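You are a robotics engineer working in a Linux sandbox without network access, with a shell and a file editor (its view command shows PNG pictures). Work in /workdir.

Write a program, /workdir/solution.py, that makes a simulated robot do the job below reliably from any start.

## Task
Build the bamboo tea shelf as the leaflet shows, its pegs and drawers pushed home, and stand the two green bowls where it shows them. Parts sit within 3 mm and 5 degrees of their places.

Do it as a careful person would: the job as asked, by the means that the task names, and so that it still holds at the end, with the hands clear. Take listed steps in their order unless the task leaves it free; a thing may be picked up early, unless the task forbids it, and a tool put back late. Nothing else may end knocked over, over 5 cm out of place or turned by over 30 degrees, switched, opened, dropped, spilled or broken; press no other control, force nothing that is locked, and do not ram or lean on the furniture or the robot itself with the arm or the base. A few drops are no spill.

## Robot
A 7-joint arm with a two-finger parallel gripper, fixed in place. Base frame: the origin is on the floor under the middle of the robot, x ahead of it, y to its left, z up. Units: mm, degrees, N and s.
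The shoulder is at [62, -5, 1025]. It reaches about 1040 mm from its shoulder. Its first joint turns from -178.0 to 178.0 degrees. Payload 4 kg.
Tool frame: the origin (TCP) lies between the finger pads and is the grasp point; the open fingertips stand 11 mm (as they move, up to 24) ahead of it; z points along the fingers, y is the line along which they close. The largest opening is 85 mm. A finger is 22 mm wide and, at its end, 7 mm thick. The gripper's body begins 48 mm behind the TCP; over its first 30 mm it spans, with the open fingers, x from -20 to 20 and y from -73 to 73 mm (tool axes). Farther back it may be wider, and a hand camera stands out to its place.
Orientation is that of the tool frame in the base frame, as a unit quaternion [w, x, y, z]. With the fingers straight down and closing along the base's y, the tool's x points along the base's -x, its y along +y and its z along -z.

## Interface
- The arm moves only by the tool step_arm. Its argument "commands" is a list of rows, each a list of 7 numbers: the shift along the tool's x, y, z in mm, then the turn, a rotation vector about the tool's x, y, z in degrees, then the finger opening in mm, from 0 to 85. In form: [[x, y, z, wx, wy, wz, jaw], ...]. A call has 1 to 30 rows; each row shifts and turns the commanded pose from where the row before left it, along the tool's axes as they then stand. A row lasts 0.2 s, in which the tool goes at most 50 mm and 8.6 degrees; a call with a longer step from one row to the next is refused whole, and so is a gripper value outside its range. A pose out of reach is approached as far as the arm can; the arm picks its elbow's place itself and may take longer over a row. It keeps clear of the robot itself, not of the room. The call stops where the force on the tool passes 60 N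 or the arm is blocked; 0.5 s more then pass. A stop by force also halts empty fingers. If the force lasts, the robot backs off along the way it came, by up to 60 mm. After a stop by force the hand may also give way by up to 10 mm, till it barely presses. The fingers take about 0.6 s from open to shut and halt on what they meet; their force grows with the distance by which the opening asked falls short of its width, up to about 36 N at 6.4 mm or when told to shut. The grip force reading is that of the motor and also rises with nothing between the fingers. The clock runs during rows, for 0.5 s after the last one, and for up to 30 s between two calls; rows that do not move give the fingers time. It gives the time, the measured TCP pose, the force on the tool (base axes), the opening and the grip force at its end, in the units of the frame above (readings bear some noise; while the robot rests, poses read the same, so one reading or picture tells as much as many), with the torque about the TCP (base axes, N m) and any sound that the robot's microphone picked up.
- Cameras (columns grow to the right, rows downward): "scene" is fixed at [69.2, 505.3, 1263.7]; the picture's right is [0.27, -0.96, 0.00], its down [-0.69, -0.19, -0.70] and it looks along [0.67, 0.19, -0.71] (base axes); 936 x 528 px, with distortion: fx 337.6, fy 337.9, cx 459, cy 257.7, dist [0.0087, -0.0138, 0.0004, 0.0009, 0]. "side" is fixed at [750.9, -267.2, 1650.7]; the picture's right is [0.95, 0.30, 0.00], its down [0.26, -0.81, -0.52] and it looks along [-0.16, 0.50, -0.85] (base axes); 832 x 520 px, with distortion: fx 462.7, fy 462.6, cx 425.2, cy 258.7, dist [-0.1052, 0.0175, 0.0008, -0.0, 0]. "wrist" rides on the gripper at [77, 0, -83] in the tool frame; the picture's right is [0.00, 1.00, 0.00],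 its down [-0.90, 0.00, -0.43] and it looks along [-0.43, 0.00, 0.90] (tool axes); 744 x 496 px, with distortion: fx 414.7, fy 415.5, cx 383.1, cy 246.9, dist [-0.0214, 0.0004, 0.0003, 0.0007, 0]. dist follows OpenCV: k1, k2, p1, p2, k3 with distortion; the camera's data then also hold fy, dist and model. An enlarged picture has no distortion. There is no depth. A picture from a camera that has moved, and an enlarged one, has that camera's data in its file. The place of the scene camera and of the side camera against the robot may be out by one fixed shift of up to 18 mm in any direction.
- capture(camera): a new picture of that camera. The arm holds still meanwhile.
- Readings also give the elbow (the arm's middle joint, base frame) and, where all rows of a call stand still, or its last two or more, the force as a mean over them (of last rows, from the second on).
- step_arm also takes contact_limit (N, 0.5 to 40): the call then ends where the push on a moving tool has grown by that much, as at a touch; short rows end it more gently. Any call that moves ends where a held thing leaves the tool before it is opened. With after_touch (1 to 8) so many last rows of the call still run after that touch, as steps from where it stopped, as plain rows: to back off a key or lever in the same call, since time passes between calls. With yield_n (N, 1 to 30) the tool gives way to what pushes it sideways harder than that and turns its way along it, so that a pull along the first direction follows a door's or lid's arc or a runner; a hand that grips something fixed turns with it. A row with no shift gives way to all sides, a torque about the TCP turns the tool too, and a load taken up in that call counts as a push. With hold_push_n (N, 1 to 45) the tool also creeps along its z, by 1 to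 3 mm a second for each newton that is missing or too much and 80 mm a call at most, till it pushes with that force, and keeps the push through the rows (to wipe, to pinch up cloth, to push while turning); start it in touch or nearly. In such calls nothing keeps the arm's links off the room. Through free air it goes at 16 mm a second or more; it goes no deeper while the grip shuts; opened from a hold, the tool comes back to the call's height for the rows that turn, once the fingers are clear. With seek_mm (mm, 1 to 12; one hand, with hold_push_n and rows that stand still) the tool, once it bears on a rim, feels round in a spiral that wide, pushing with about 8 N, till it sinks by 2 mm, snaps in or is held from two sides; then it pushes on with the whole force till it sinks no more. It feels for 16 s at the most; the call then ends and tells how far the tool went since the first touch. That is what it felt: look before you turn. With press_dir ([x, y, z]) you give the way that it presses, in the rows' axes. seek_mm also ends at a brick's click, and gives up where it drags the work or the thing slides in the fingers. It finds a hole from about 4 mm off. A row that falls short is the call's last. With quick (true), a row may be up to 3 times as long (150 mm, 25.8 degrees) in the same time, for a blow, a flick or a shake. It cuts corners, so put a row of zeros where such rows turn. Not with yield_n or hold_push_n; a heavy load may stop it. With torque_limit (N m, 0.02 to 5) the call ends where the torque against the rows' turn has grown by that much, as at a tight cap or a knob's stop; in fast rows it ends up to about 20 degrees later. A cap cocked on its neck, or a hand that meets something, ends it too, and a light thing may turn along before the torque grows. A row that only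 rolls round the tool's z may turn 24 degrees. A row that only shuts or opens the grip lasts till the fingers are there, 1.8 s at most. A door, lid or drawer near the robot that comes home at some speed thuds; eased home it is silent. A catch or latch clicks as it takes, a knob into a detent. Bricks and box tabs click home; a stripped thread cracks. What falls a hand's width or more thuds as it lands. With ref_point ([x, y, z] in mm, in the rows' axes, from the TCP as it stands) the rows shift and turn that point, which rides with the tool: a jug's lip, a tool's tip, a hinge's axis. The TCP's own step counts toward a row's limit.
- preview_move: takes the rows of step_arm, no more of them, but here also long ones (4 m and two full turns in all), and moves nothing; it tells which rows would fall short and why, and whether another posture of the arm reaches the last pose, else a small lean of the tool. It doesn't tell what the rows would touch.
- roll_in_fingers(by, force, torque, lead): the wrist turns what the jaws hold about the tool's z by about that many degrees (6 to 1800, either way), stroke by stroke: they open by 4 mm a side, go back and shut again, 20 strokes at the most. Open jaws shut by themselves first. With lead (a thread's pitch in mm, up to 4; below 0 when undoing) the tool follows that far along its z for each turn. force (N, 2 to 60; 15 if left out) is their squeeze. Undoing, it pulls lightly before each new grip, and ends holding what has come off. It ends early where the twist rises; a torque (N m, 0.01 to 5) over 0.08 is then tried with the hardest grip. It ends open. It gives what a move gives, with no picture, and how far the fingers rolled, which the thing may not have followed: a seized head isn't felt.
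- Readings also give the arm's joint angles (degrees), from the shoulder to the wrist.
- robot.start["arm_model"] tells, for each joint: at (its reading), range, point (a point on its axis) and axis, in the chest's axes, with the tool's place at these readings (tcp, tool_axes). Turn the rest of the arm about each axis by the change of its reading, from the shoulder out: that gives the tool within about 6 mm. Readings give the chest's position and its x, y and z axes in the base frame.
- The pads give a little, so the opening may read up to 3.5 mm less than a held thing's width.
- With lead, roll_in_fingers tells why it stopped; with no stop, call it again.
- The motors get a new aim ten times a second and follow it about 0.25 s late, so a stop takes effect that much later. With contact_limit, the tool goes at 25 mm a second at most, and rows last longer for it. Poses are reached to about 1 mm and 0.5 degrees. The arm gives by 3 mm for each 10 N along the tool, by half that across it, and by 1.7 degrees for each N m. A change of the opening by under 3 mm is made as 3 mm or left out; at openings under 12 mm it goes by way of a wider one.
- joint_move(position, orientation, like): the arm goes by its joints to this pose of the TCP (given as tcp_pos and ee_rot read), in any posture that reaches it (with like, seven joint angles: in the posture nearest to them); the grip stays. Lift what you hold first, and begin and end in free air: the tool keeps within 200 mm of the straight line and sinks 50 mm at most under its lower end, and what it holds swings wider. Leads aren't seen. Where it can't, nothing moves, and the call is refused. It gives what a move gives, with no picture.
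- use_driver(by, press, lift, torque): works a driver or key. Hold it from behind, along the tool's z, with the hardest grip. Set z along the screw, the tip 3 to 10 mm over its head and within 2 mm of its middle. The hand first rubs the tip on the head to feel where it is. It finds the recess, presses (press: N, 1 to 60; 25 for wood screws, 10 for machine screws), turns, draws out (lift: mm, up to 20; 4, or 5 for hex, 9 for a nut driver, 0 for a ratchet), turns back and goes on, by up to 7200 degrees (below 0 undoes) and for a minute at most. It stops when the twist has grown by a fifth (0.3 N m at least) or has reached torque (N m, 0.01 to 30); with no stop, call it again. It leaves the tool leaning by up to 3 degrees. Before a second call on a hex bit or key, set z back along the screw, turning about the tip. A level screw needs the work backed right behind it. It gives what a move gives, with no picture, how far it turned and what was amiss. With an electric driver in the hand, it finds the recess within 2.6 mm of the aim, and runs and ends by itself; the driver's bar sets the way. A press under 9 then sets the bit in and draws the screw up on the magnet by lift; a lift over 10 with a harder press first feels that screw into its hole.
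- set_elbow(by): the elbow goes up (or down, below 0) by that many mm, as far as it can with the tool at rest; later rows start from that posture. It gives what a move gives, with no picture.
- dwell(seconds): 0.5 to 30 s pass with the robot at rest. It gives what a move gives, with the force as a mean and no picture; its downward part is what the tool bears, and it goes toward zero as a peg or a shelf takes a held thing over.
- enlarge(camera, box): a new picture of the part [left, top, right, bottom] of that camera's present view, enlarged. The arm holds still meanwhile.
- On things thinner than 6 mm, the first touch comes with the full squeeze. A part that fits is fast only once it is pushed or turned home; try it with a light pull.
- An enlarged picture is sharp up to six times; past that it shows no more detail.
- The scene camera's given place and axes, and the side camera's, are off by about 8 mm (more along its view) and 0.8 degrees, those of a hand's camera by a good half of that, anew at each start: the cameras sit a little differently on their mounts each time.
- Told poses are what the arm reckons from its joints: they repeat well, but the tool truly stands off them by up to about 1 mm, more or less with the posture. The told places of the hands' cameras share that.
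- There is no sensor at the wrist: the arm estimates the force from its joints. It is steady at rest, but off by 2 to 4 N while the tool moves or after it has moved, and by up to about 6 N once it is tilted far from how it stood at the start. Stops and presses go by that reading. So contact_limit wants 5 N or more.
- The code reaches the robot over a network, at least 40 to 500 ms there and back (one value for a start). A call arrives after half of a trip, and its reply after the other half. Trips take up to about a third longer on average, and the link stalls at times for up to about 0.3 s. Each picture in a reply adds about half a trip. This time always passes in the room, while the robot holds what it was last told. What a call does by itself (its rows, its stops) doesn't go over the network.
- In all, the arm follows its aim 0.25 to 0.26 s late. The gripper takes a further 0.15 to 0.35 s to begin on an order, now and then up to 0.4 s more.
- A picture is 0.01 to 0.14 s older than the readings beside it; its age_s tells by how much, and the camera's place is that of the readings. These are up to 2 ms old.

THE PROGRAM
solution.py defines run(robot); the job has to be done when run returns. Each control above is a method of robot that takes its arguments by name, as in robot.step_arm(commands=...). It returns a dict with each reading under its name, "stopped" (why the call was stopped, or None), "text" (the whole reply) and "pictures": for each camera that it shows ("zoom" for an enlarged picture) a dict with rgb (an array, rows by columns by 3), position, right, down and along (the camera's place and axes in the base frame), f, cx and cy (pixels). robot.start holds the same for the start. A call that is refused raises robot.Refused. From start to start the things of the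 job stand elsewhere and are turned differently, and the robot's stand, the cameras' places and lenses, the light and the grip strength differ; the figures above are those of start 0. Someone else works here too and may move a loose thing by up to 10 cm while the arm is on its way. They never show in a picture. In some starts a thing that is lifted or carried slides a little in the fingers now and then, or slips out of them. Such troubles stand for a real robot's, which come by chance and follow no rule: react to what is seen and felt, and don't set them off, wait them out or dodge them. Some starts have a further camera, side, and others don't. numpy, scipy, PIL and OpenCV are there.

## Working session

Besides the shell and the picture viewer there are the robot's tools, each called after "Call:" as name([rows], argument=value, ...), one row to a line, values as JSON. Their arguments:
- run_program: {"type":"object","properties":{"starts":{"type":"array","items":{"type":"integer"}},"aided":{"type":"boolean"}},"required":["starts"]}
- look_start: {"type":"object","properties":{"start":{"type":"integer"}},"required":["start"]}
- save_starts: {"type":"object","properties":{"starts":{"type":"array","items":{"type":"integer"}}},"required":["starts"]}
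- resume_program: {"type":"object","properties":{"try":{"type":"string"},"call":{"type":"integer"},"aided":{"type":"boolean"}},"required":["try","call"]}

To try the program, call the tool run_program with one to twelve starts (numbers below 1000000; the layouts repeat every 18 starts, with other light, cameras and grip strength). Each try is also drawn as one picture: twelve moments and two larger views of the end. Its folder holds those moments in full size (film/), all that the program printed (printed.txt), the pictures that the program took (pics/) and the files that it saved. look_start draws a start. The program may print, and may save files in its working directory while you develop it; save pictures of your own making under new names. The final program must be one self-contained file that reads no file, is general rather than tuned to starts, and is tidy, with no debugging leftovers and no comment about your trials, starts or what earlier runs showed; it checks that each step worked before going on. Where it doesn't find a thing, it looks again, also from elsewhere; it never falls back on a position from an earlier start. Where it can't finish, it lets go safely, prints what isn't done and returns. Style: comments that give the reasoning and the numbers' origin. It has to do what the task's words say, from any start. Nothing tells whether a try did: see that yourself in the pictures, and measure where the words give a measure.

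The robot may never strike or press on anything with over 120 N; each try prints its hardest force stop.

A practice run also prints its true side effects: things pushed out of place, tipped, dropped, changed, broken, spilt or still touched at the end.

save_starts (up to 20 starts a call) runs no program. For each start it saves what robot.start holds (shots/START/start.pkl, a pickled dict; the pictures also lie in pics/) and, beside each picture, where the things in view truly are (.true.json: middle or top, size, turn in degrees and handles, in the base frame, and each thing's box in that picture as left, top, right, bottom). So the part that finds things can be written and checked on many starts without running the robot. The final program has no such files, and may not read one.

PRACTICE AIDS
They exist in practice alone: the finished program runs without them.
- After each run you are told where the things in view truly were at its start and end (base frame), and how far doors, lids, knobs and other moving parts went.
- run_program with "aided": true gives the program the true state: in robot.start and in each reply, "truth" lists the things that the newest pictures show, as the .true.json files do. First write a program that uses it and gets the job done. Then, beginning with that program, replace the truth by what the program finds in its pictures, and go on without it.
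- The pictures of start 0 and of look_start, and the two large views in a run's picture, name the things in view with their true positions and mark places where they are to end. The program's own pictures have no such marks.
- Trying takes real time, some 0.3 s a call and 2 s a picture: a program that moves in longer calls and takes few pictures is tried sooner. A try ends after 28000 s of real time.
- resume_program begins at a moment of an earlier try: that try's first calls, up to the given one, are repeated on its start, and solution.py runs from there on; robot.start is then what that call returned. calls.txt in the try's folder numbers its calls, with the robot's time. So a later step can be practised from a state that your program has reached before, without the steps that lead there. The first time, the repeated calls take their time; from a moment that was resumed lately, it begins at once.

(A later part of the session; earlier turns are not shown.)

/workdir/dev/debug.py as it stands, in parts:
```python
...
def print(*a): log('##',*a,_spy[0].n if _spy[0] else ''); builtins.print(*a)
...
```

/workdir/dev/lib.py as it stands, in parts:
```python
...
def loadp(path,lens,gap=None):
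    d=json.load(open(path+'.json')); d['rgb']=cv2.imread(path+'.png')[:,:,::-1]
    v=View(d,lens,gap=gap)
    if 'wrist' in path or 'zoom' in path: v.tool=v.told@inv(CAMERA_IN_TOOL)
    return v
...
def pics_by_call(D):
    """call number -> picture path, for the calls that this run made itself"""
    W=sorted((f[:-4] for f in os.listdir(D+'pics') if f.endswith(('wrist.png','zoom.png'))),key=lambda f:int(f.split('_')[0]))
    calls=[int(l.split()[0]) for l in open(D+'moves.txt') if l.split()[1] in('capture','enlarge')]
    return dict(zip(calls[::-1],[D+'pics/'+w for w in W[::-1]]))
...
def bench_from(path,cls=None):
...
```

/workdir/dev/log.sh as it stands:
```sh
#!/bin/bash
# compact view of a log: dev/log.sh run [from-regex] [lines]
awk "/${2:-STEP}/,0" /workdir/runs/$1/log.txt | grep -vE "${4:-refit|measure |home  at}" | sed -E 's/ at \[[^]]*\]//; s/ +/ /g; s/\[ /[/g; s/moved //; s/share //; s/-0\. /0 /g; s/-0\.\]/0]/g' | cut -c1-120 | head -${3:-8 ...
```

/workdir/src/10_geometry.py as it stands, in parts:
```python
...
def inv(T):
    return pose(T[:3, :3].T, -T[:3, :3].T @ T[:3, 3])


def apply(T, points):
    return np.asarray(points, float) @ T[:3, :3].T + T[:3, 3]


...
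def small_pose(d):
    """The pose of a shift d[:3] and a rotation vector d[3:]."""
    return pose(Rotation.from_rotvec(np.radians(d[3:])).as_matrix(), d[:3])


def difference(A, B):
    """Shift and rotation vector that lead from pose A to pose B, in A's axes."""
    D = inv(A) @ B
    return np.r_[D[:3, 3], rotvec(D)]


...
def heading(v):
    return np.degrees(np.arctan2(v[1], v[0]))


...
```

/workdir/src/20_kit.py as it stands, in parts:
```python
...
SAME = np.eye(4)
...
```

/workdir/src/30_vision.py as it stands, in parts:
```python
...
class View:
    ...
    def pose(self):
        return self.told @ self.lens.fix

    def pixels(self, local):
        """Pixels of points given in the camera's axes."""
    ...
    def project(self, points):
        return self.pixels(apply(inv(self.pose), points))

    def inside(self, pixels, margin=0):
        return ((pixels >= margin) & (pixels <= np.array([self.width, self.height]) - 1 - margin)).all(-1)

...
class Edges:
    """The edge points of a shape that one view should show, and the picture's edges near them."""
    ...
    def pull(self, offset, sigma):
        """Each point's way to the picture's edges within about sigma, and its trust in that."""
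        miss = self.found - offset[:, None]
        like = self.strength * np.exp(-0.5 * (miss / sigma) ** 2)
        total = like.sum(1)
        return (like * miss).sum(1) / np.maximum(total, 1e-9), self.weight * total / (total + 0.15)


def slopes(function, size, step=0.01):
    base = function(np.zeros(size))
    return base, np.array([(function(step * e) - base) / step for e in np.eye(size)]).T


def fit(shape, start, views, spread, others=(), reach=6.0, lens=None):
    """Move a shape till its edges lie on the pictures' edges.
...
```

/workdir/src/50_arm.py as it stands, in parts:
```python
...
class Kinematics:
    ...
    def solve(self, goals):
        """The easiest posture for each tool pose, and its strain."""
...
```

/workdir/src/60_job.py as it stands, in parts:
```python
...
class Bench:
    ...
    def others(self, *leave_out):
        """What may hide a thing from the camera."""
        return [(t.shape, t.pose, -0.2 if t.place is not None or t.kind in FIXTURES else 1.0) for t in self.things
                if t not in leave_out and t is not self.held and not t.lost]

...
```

View /workdir/runs/020_start7/film.png

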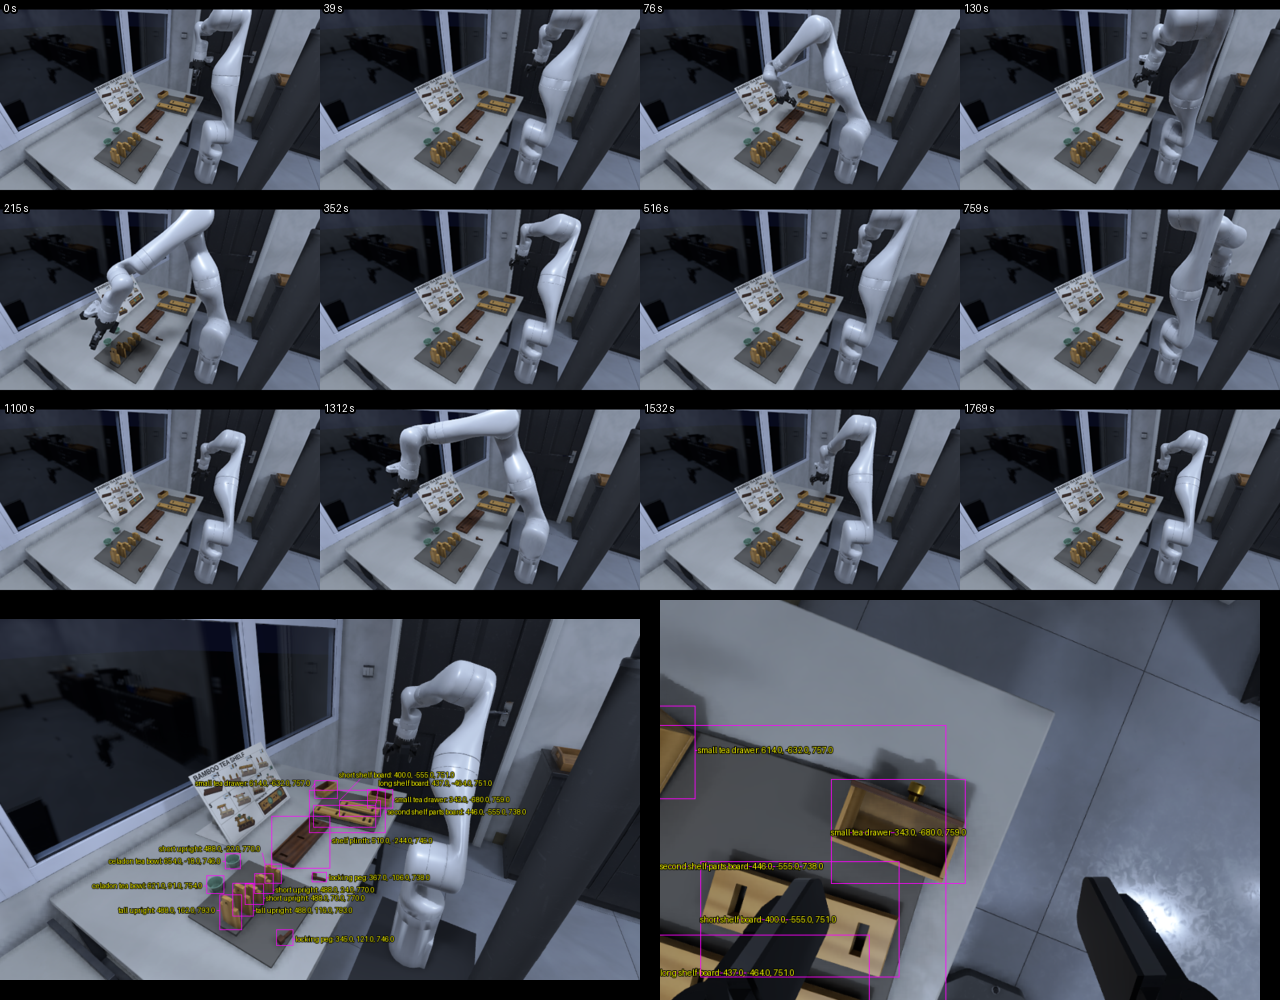

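```bash
cd /workdir; cat > /tmp/a.py <<'EOF'
exec(open('/workdir/dev/lib.py').read())
D='/workdir/runs/020_start7/'
B=bench_from(D+'state0.pkl'); P=pics_by_call(D); L=B.arm.lens
print(sorted(P)[:45])
for c in sorted(P)[:40]:
    v=loadp(P[c],L,85); s=''
    for t in B.things:
        if t.kind in ('plinth','long board','short board','tall upright') and v.inside(v.project(t.middle),30):
            T,sh,n=fit(t.shape,t.pose,[v],[5,5,0.05,.05,.05,1],B.others(t),8)
            s+=f' {t.kind[:7]} {np.round((apply(T,t.shape.middle)-t.middle)[:2],1)} {sh:.2f}'
    print(c,np.round(v.told[:3,3]),s)
EOF
python3 /tmp/a.py; sed -n 1,30p runs/020_start7/moves.txt | cut -c1-220
```

```text
[3, 6, 9, 12, 15, 18, 21, 24, 27, 30, 33, 36, 39, 42, 45, 48, 51, 54, 57, 60, 63, 66, 69, 72, 75, 78, 81, 84, 87, 91, 94, 97, 100, 103, 106, 109, 112, 115, 118, 121, 124, 127, 130, 133, 136]
3 [ 414. -347. 1190.]  plinth [ 3.2 -1.6] 0.94 long bo [-2.4  2. ] 0.91 short b [-3.1  2.3] 0.98
6 [ 522. -139. 1190.]  plinth [-0.9  0.9] 0.89 long bo [-6.1  5.9] 0.96 tall up [3.  2.8] 0.95 tall up [3.1 2.7] 0.93
9 [ 522.  139. 1191.]  tall up [-1.7  1.2] 0.97 tall up [-1.6  1.3] 0.94
12 [ 414.  347. 1190.]  tall up [-5.8  0.2] 0.91 tall up [-5.8 -0. ] 0.86
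15 [ 522.  205. 1190.]  tall up [-2.5  1.4] 0.95 tall up [-2.6  1.2] 0.89
18 [ 683.  151. 1190.]  tall up [-2.   3.6] 0.98 tall up [-2.1  4.2] 0.96
21 [ 683. -152. 1190.]  plinth [-1.1  3.4] 0.81
24 [ 548. -435. 1190.]  plinth [3.7 0.7] 0.94 long bo [-1.6  4.2] 0.97 short b [-1.7  4.4] 0.89
27 [ 312. -626. 1190.]  long bo [ 1.5 -0.3] 0.84 short b [0.9 0.3] 0.98
30 [ 168. -534. 1190.]  long bo [ 0.  -2.4] 0.98 short b [-0.  -2.5] 1.00
33 [ 120. -402. 1190.]  long bo [-1.8 -3.9] 0.97 short b [-1.6 -4.1] 0.93
36 [ 320. -272. 1190.]  plinth [ 2.1 -3.4] 0.92 long bo [-4.   0.6] 0.97
39 [ 510. -365.  992.]  plinth [ 0.2 -0.1] 0.96
42 [ 519. -244. 1021.]  plinth [ 0.1 -0.2] 0.94
45 [ 511. -123.  992.]  plinth [-0.1  0.1] 0.95
48 [ 651. -244.  981.]  plinth [-0.1  0.1] 0.79 long bo [-5.1  4.4] 0.96
51 [ 510. -229. 1020.]  plinth [-0.2  0.2] 0.93
54 [ 521.  206. 1191.]  tall up [-2.6  1. ] 0.93 tall up [-2.8  0.9] 0.93
57 [ 684.  152. 1190.]  tall up [-2.3  3.5] 0.98 tall up [-2.1  4.2] 0.93
60 [ 683. -151. 1190.]  plinth [-1.   3.5] 0.79
63 [ 548. -435. 1190.]  plinth [3.5 0.9] 0.93 long bo [-1.8  4.3] 0.97 short b [-2.1  4.6] 0.88
66 [ 313. -626. 1190.]  long bo [ 1.4 -0.2] 0.85 short b [0.8 0.4] 0.98
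69 [ 168. -532. 1190.]  long bo [ 0.  -2.5] 0.98 short b [-0.  -2.6] 0.99
72 [ 120. -402. 1190.]  long bo [-1.8 -3.9] 0.97 short b [-1.7 -4.1] 0.94
75 [ 319. -272. 1191.]  plinth [ 2.1 -3.4] 0.93 long bo [-4.   0.5] 0.97
78 [ 476. -568. 1072.]  long bo [-0.1  2.3] 0.87 short b [-1.  3.] 0.98
81 [ 414. -482. 1072.]  plinth [ 4.2 -1.6] 0.96 long bo [-1.4  1.4] 0.88 short b [-2.1  1.7] 0.92
84 [ 328. -544. 1072.]  long bo [-0.8 -0.1] 0.87 short b [-1.4  0.1] 1.00
87 [ 390. -630. 1072.]  long bo [0.7 0.3] 0.96 short b [-0.   1.4] 0.83
91 [ 521.  206. 1190.]  tall up [-2.4  1.3] 0.93 tall up [-2.6  1.3] 0.91
94 [ 683.  152. 1190.]  tall up [-2.5  3.7] 0.91 tall up [-2.4  4.3] 0.90
97 [ 684. -151. 1190.]  plinth [-0.9  3.6] 0.82
100 [ 548. -435. 1191.]  plinth [3.6 0.8] 0.93 long bo [-1.8  4.2] 0.97 short b [-2.1  4.5] 0.89
103 [ 312. -625. 1191.]  long bo [ 1.6 -0.4] 0.84 short b [1.1 0.2] 0.98
106 [ 168. -534. 1191.]  long bo [ 0.1 -2.5] 0.98 short b [ 0.  -2.6] 1.00
109 [ 120. -402. 1190.]  long bo [-1.8 -3.6] 0.97 short b [-1.7 -3.7] 0.93
112 [ 320. -272. 1191.]  plinth [ 2.  -3.1] 0.92 long bo [-4.1  0.8] 0.98
115 [ 529.  232. 1072.]  tall up [-3.   0.2] 0.99 tall up [-3.2  0.7] 0.88
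118 [ 429.  198. 1072.]  tall up [-3.1 -1.2] 0.91 tall up [-2.8 -1.1] 0.83
121 [ 461.   98. 1072.]  tall up [-1.4 -0.4] 0.93 tall up [-1.1 -0.4] 0.94
1 preview_move rows=22 {} t=None p=None q=None F=None M=None gap=None gf=None j=None 
2 step_arm rows=23 {} t=5.6 p=[387.5, -325.4, 1081.9] q=[0.075, 0.916, -0.335, 0.206] F=[-0.4, -0.4, 1.5] M=[0.27, -0.04, -0.05] gap=85.3 gf=0.0 j=[-64.9, 4.4, -19.5, 101.1, -1.2, 49.6, 6.2] 
3 capture rows=0 {} t=None p=None q=None F=None M=None gap=None gf=None j=None 
4 preview_move rows=8 {} t=None p=None q=None F=None M=None gap=None gf=None j=None 
5 step_arm rows=9 {} t=8.9 p=[489.0, -130.7, 1081.5] q=[0.031, 0.967, -0.125, 0.218] F=[0.1, -2.4, 1.0] M=[0.47, -0.05, -0.09] gap=85.3 gf=0.0 j=[-47.2, 2.9, -30.7, 103.1, 1.1, 48.9, 1.8] 
6 capture rows=0 {} t=None p=None q=None F=None M=None gap=None gf=None j=None 
7 preview_move rows=11 {} t=None p=None q=None F=None M=None gap=None gf=None j=None 
8 step_arm rows=12 {} t=12.8 p=[488.9, 131.3, 1081.8] q=[-0.03, 0.967, 0.127, 0.217] F=[0.2, -0.9, 1.0] M=[0.04, 0.03, -0.13] gap=85.3 gf=0.1 j=[-24.4, 4.0, -44.3, 102.6, 5.9, 49.4, -7.1] 
9 capture rows=0 {} t=None p=None q=None F=None M=None gap=None gf=None j=None 
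10 preview_move rows=11 {} t=None p=None q=None F=None M=None gap=None gf=None j=None 
11 step_arm rows=12 {} t=16.8 p=[387.7, 325.1, 1081.7] q=[-0.074, 0.917, 0.333, 0.205] F=[-0.2, 0.4, 1.2] M=[-0.27, -0.09, -0.33] gap=85.3 gf=0.0 j=[-4.0, 8.6, -57.2, 100.3, 15.6, 50.9, -18.8] 
12 capture rows=0 {} t=None p=None q=None F=None M=None gap=None gf=None j=None 
13 preview_move rows=8 {} t=None p=None q=None F=None M=None gap=None gf=None j=None 
14 step_arm rows=9 {} t=22.6 p=[490.3, 191.8, 1081.7] q=[-0.041, 0.958, 0.183, 0.217] F=[0.0, -0.8, -0.7] M=[0.07, -0.05, -0.26] gap=85.3 gf=0.1 j=[-17.0, 8.4, -47.7, 99.4, 12.2, 50.1, -13.1] 
15 capture rows=0 {} t=None p=None q=None F=None M=None gap=None gf=None j=None 
16 preview_move rows=6 {} t=None p=None q=None F=None M=None gap=None gf=None j=None 
17 step_arm rows=7 {} t=25.5 p=[650.4, 143.3, 1081.7] q=[-0.025, 0.969, 0.106, 0.22] F=[-1.7, 0.2, 0.4] M=[-0.12, -0.24, -0.13] gap=85.3 gf=0.1 j=[-9.6, 27.7, -38.8, 75.5, 24.8, 58.1, -18.2] 
18 capture rows=0 {} t=None p=None q=None F=None M=None gap=None gf=None j=None 
19 preview_move rows=5 {} t=None p=None q=None F=None M=None gap=None gf=None j=None 
20 step_arm rows=11 {} t=29.3 p=[649.6, -145.2, 1081.6] q=[0.022, 0.97, -0.106, 0.22] F=[-0.3, -0.3, 1.3] M=[-0.01, -0.16, -0.19] gap=85.3 gf=0.1 j=[-35.0, 26.6, -33.7, 75.5, 19.6, 57.1, -12.1] 
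21 capture rows=0 {} t=None p=None q=None F=None M=None gap=None gf=None j=None 
22 preview_move rows=4 {} t=None p=None q=None F=None M=None gap=None gf=None j=None 
23 step_arm rows=9 {} t=32.7 p=[520.4, -415.0, 1081.3] q=[0.072, 0.921, -0.322, 0.207] F=[-0.8, 0.1, 0.8] M=[0.27, -0.38, -0.07] gap=85.3 gf=0.1 j=[-58.5, 27.2, -25.8, 72.7, 14.0, 57.4, -5.7] 
24 capture rows=0 {} t=None p=None q=None F=None M=None gap=None gf=None j=None 
25 preview_move rows=3 {} t=None p=None q=None F=None M=None gap=None gf=None j=None 
26 step_arm rows=10 {} t=36.3 p=[296.0, -596.0, 1081.7] q=[0.115, 0.829, -0.514, 0.186] F=[0.5, -1.8, 1.3] M=[0.52, -0.08, 0.0] gap=85.3 gf=0.0 j=[-81.0, 29.5, -20.1, 67.9, 10.4, 58.9, -1.5] 
27 capture rows=0 {} t=None p=None q=None F=None M=None gap=None gf=None j=None 
28 preview_move rows=5 {} t=None p=None q=None F=None M=None gap=None gf=None j=None 
29 step_arm rows=6 {} t=39.0 p=[157.3, -502.1, 1081.0] q=[0.13, 0.787, -0.576, 0.18] F=[-0.5, -0.9, 0.8] M=[0.04, -0.27, -0.14] gap=85.3 gf=0.1 j=[-96.4, 11.2, -18.0, 93.8, 0.3, 50.2, 6.9] 
30 capture rows=0 {} t=None p=None q=None F=None M=None gap=None gf=None j=None 
```

```bash
cd /workdir; cat > dev/t_ba.py <<'EOF'
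exec(open('/workdir/dev/lib.py').read())
def ba(D,kinds=('plinth','long board','short board','tall upright','short upright'),last=52,st=0.7,sr=0.06,verbose=False,only=None):
    B=bench_from(D+'state0.pkl'); P=pics_by_call(D); L=B.arm.lens
    calls=[c for c in sorted(P) if c<=last and (only is None or only(c))]
    V=[loadp(P[c],L,85) for c in calls]; things=[t for t in B.things if t.kind in kinds and not t.lost or t.kind=='long board' and 'long board' in kinds]
    obs=[]
    for i,v in enumerate(V):
        for j,t in enumerate(things):
            if not v.inside(v.project(t.middle),10): continue
            T,sh,n=fit(t.shape,t.pose,[v],[5,5,3,1,1,1.5],B.others(t),8)
            if sh<0.7 or n<40: continue
            e=Edges(v,t.shape,T,B.others(t),2.5); way,trust=e.pull(np.zeros(e.count),0.8)
            obs.append((i,j,e,way,trust))
    nT=len(things); N=6+6*nT+6*len(V); x=np.zeros(N); fix0=L.fix.copy()
    def res(o,d):
        i,j,e,way,trust=o
        cam=V[i].told@small_pose(d[12:])@fix0@small_pose(d[:6])
        return np.sum((V[i].pixels(apply(inv(cam)@things[j].pose@small_pose(d[6:12]),e.points))-e.at)*e.normal,1)-way
    prior=np.r_[[10]*3+[2]*3,np.concatenate([[10,10,10]+([0.05]*2 if t.kind=='plinth' else [10,10])+[5] for t in things]),np.tile([st]*3+[sr]*3,len(V))]
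    for it in range(3):
        A=np.diag(1/prior**2); b=-x/prior**2; ss=ww=0
        for o in obs:
            idx=np.r_[0:6,6+6*o[1]:12+6*o[1],6+6*nT+6*o[0]:12+6*nT+6*o[0]]
            r,J=slopes(lambda d:res(o,x[idx]+d),18); w=o[4]/(8*0.4**2)
            A[np.ix_(idx,idx)]+=J.T@(J*w[:,None]); b[idx]-=J.T@(w*r); ss+=np.sum(w*r*r); ww+=w.sum()
        x+=np.linalg.solve(A,b)
    sd=np.sqrt(np.diag(np.linalg.inv(A)))
    pl=things[0].pose@small_pose(x[6:12]); pv=x[6+6*nT:].reshape(-1,6)
    print(D[-12:],'old',difference(SAME,fix0),'new',difference(SAME,fix0@small_pose(x[:6])),'sd',sd[:6],'rms',round(np.sqrt(ss/ww),2),'\n   plinth',pl[:3,3],round(heading(things[0].pose[:3,0]),2),round(heading(pl[:3,0]),2),'views rms',np.sqrt((pv**2).mean(0)))
    if verbose:
        for c,p in zip(calls,pv): print(c,p)
if __name__=='__main__':
  for r in ['020_start7','020_start8','020_start4','020_start16','019_start13','019_start2']:
    ba(f'/workdir/runs/{r}/',verbose=r=='020_start7'); ba(f'/workdir/runs/{r}/',('plinth',))
EOF
python3 dev/t_ba.py
```

```text
/020_start7/ old [ 7.45 -2.98  5.56  0.22 -0.2   1.19] new [ 6.12 -3.7   5.59  0.12  0.07  0.28] sd [0.4  0.43 1.03 0.05 0.04 0.05] rms 0.38 
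   plinth [ 510.32 -243.48  731.45] -91.11 -90.18 views rms [0.28 0.27 0.28 0.02 0.03 0.03]
3 [ 0.26  0.42 -0.03 -0.03  0.   -0.02]
6 [ 0.17  0.1   0.03  0.01 -0.01 -0.03]
9 [-0.38  0.13  0.18 -0.   -0.03 -0.01]
12 [-0.16 -0.2   0.17  0.03 -0.01 -0.02]
15 [-0.34 -0.04 -0.15  0.   -0.03  0.  ]
18 [-0.24 -0.34 -0.07  0.01  0.   -0.02]
21 [-0.06 -0.53 -0.13  0.01  0.01  0.03]
24 [ 0.02 -0.2  -0.08 -0.01  0.    0.04]
27 [ 0.35 -0.14 -0.65 -0.    0.02  0.03]
30 [ 0.04  0.06  0.35 -0.01  0.    0.01]
33 [ 0.04  0.38  0.1  -0.03  0.02 -0.01]
36 [ 0.57  0.43 -0.37 -0.04 -0.06 -0.01]
39 [-0.21 -0.1  -0.13  0.02  0.01 -0.04]
42 [-0.25  0.13  0.09  0.03  0.02 -0.03]
45 [ 0.29  0.29  0.61 -0.01  0.01  0.02]
48 [ 0.32 -0.2  -0.19 -0.01  0.05  0.06]
51 [-0.43 -0.17  0.27  0.05 -0.02  0.01]
/020_start7/ old [ 7.45 -2.98  5.56  0.22 -0.2   1.19] new [ 5.95 -3.09  4.88  0.18  0.08  0.27] sd [0.47 0.51 1.14 0.05 0.06 0.09] rms 0.42 
   plinth [ 510.23 -243.28  732.05] -91.11 -90.17 views rms [0.23 0.28 0.34 0.02 0.01 0.02]
/020_start8/ old [ 0.12  1.72  0.56  0.34 -0.23 -0.71] new [-0.57  1.29  0.27  0.29 -0.1  -0.18] sd [0.39 0.45 1.03 0.05 0.04 0.05] rms 0.42 
   plinth [515.68 343.78 730.73] -41.84 -42.31 views rms [0.32 0.22 0.46 0.02 0.02 0.04]
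/020_start8/ old [ 0.12  1.72  0.56  0.34 -0.23 -0.71] new [-0.24  1.85 -0.32  0.35 -0.14 -0.22] sd [0.47 0.53 1.14 0.06 0.06 0.09] rms 0.44 
   plinth [515.49 343.89 731.21] -41.84 -42.28 views rms [0.27 0.26 0.49 0.02 0.02 0.03]
/020_start4/ old [-0.75  0.12  4.87 -0.16  0.7  -0.03] new [ 0.06 -0.77  6.6  -0.08  0.57  0.3 ] sd [0.38 0.39 1.05 0.04 0.03 0.05] rms 0.4 
   plinth [ 461.35 -123.89  729.31] -57.58 -57.95 views rms [0.52 0.44 0.38 0.02 0.03 0.03]
/020_start4/ old [-0.75  0.12  4.87 -0.16  0.7  -0.03] new [ 0.33 -0.24  5.92 -0.06  0.53  0.24] sd [0.45 0.49 1.15 0.05 0.05 0.07] rms 0.4 
   plinth [ 461.13 -123.67  729.94] -57.58 -57.88 views rms [0.48 0.31 0.41 0.02 0.02 0.02]
020_start16/ old [ 6.26  2.54  1.71 -0.47  0.02 -0.17] new [ 5.61  2.78  1.   -0.41  0.15 -0.23] sd [0.39 0.41 1.02 0.04 0.04 0.05] rms 0.42 
   plinth [466.74 -56.52 730.91] -88.73 -88.64 views rms [0.27 0.41 0.78 0.04 0.04 0.09]
020_start16/ old [ 6.26  2.54  1.71 -0.47  0.02 -0.17] new [ 5.93  2.72  1.06 -0.41  0.09 -0.3 ] sd [0.46 0.49 1.11 0.05 0.05 0.07] rms 0.41 
   plinth [466.87 -56.45 730.93] -88.73 -88.59 views rms [0.36 0.63 0.6  0.04 0.01 0.02]
019_start13/ old [ 0.72  2.99  0.56  0.25 -0.3  -0.19] new [ 1.02  2.91  0.96  0.25 -0.32  0.01] sd [0.4  0.44 1.07 0.05 0.04 0.06] rms 0.47 
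   plinth [ 462.95 -223.06  729.57] -75.78 -75.98 views rms [0.28 0.18 0.52 0.02 0.02 0.05]
019_start13/ old [ 0.72  2.99  0.56  0.25 -0.3  -0.19] new [ 1.27  3.6  -0.12  0.34 -0.36 -0.04] sd [0.47 0.51 1.15 0.05 0.05 0.07] rms 0.45 
   plinth [ 463.05 -222.86  730.33] -75.78 -75.94 views rms [0.37 0.26 0.48 0.02 0.01 0.03]
/019_start2/ old [  2.46  -5.42 -10.21  -0.01   0.22  -0.02] new [ 2.08 -5.77 -9.95 -0.01  0.33 -0.14] sd [0.39 0.4  1.02 0.04 0.03 0.05] rms 0.43 
   plinth [ 466.26 -207.68  730.36] -99.86 -99.75 views rms [0.36 0.28 0.34 0.02 0.02 0.03]
/019_start2/ old [  2.46  -5.42 -10.21  -0.01   0.22  -0.02] new [  2.09  -5.45 -10.28   0.02   0.32  -0.15] sd [0.46 0.48 1.1  0.05 0.05 0.07] rms 0.43 
   plinth [ 466.21 -207.59  730.53] -99.86 -99.72 views rms [0.35 0.26 0.41 0.02 0.01 0.02]
```

```bash
cd /workdir; dev/log.sh 020_start8 SEARCH 130 'fit[0-9]+ |way_left|STOP touch' | cut -c1-150
```

```text
 SEARCH 87 [('drawer', None), ('peg', (array([382., 322., 740.]), 1))]
survey 87 MB 554 122 [0.12 1.72 0.56 0.34 -0.23 -0.71] ['leaflet', 'drawer', 'rack', 'mat']
STEP 0 short upright 87 t 122
 PICK short upright [359. 471. 772.] cost -0.3 grip [0 0. 39.] 56 [-1. 0. 0] lean 1 0 87
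## Trouble: the short upright, or something next to it, is not where it was. 93
INSPECT 94
 SEARCH 117 [('drawer', (array([764., -50., 759.]), 1))]
 after inspect: done [] lost []
STEP 0 short upright 117 t 179
 PICK short upright [328. 503. 771.] cost -0.3 grip [0 0. 39.] 56 [-1. 0. 0] lean 0 0 117
 MEASURE short upright [-0.5 -0.3 0.6 -0.4 0.2 -0.3]
STEP 1 short upright 148 t 209
 PICK short upright [360. 471. 771.] cost -0.3 grip [0 0. 39.] 56 [-1. 0. 0] lean 0 0 148
 MEASURE short upright [-0.3 -0.1 0.4 -0.3 0.1 0.2]
STEP 2 short upright 178 t 230
 PICK short upright [295. 535. 771.] cost -0.3 grip [0 0. 39.] 56 [-1. 0. 0] lean 1 0 178
 MEASURE short upright [-0.2 -0.2 0.3 -0.7 0. -0.3]
STEP 3 long board 213 t 257
 PICK long board [677. 128. 752.] cost 0.3 grip [0. 0. -13.] 56 [1. 0. 0.] lean 0 0 213
## Trouble: the arm did not get where it should: out of reach. 241
INSPECT 243
 after inspect: done [0, 1, 2] lost []
STEP 3 long board 252 t 288
 MEASURE long board [0.1 0.2 0 -0.1 0.3 0.1]
STEP 4 tall upright 253 t 289
 PICK tall upright [262. 569. 794.] cost -0.3 grip [0 0. 65.] 56 [-1. 0. 0] lean 1 0 253
 MEASURE tall upright [-0.2 -0.1 -0.3 -0.3 0.4 -0.3]
STEP 5 tall upright 285 t 318
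 PICK tall upright [229. 601. 794.] cost -0.3 grip [0 0. 65.] 56 [-1. 0. 0] lean 1 0 285
 MEASURE tall upright [-0.1 0 -0.3 -0.1 0.2 -0.1]
STEP 6 short board 317 t 347
 PICK short board [722. 39. 752.] cost 0.6 grip [20. 0. -6.] 56 [1. 0. 0.] lean 0 0 317
## Trouble: the arm did not get where it should: out of reach. 345
INSPECT 347
 after inspect: done [0, 1, 2, 3, 4, 5] lost []
STEP 6 short board 356 t 380
 MEASURE short board [0.3 0.3 -0.2 0.3 0.4 0.4]
STEP 7 peg 357 t 381
 PICK peg [211. 478. 748.] cost 0.2 grip [-12. 0. 26.] 16 [1. 0 0.] lean 2 0 357
 MEASURE peg [-0.5 -0.2 0.2 -0.6 0.2 -0.1]
 MEASURE peg [-0.2 0.3 0.1 0.4 0.4 0.1]
STEP 8 peg 417 t 432
 PICK peg [382. 321. 739.] cost 1.3 grip [-12. 0. 33.] 16 [1. 0 0.] lean 11 0 417
## Trouble: the shelf does not show where it stood. 449
STEP 8 peg 452 t 470
## Trouble: the shelf does not show where it stood. 463
STEP 8 peg 466 t 486
PUT AWAY 466
 PICK peg [381. 321. 738.] cost 1.6 grip [-19. 0. 28.] 16 [0.9 0 0.3] lean 19 20 474
## Trouble: the shelf does not show where it stood. 494
STEP 8 peg 496 t 518
## Trouble: the arm did not get where it should: out of reach. 516
INSPECT 518
 MEASURE peg [-2.7 -0.1 0.5 1.2 -1.8 -0.6]
 after inspect: done [0, 1, 2, 3, 4, 5, 6] lost []
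STEP 7 peg 528 t 556
 MEASURE peg [-3.2 -0.2 0 -0.2 0. -0.1]
 MEASURE peg [-0.2 0 0.6 0.5 1.2 0.1]
STEP 8 peg 553 t 578
 MEASURE peg None
## Trouble: the peg is not at its place. 561
INSPECT 562
 MEASURE peg [-0.3 0.2 -0.4 0.8 -1.3 -0.1]
 MEASURE peg None
 SEARCH 584 [('peg', (array([714., 200., 749.]), 88))]
 after inspect: done [0, 1, 2, 3, 4, 5, 6, 7] lost []
STEP 8 peg 584 t 606
 PICK peg [714. 200. 749.] cost 15.8 grip [12. -17. 8.] 17 [-0.6 -0.8 0. ] lean 44 40 584
 PICK peg [182. 517. 763.] cost 9.3 grip [9. 0. 28.] 16 [0.8 0. -0.6] lean 50 40 607
 PICK peg [181. 517. 762.] cost 9.0 grip [12. 0. 25.] 16 [-0.6 0. 0.8] lean 40 50 616
 PICK peg [274. 426. 745.] cost 3.6 grip [-12. 0. 29.] 16 [1. 0 0.] lean 3 0 639
 MEASURE peg [-3.4 0. 0.2 -0.8 0.2 0.7]
 MEASURE peg [0.3 0.3 0.2 -0.9 0.6 0.3]
STEP 9 drawer 702 t 775
 PICK drawer [765. -52. 758.] cost 2.9 grip [-23. 0. 35.] 56 [1. 0 0.2] lean 10 10 702
 PICK drawer [182. 517. 759.] cost 1.9 grip [0. -51. 38.] 14 [0 0.9 0.5] lean 30 30 722
 MEASURE drawer [-0.7 -40.5 -1.8 -0.2 0.2 -0.2]
 MEASURE drawer [1.1 1.3 1.8 1.7 -2.1 -0.8]
STEP 10 drawer 771 t 870
 PICK drawer [895. 104. 759.] cost 2.1 grip [-35. -26. 46.] 5 [0.9 0 0.5] lean 29 30 771
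 PICK drawer [183. 517. 759.] cost 0.3 grip [50. -9. 48.] 3.5 [0. 1. 0] lean 3 0 791
 MEASURE drawer [1.9 -40.5 -0.4 0 -1.4 0.6]
 MEASURE drawer [0.4 -0.2 0.2 -0.6 -0.6 -0.2]
STEP 11 bowl 840 t 949
 PICK bowl [473. 671. 745.] cost 0.3 grip [3. 0. 38.] 49.5 [-0.9 0. 0.3] lean 22 20 840
 MEASURE bowl [-0.4 -0.6 0.2 0.2 0.2 0.2]
STEP 12 bowl 883 t 984
 PICK bowl [439. 738. 749.] cost 0.9 grip [4. 0. 38.] 49.5 [-0.9 0. 0.5] lean 30 30 883
 MEASURE bowl [-0.7 0.7 0.5 0.3 0.3 0.4]
INSPECT 924
 MEASURE peg [-0.4 0.1 0.1 0.5 -0.8 -0.2]
 MEASURE peg [-0.1 -0.4 -1.1 -2. -1.2 1. ]
 MEASURE drawer [-1.6 0.7 -0.3 0.1 0.2 0.8]
 MEASURE drawer [1.7 1.1 -0.8 0. -0.3 -1.3]
 MEASURE bowl [0.1 0 -0.3 0.8 -0.4 0 ]
 MEASURE bowl [-0.8 0.8 0.8 0.7 0.7 -0.2]
 after inspect: done [0, 1, 2, 3, 4, 5, 6, 7, 8, 9, 10, 11, 12] lost []
## The tea shelf is built and the bowls stand on it. 935
```

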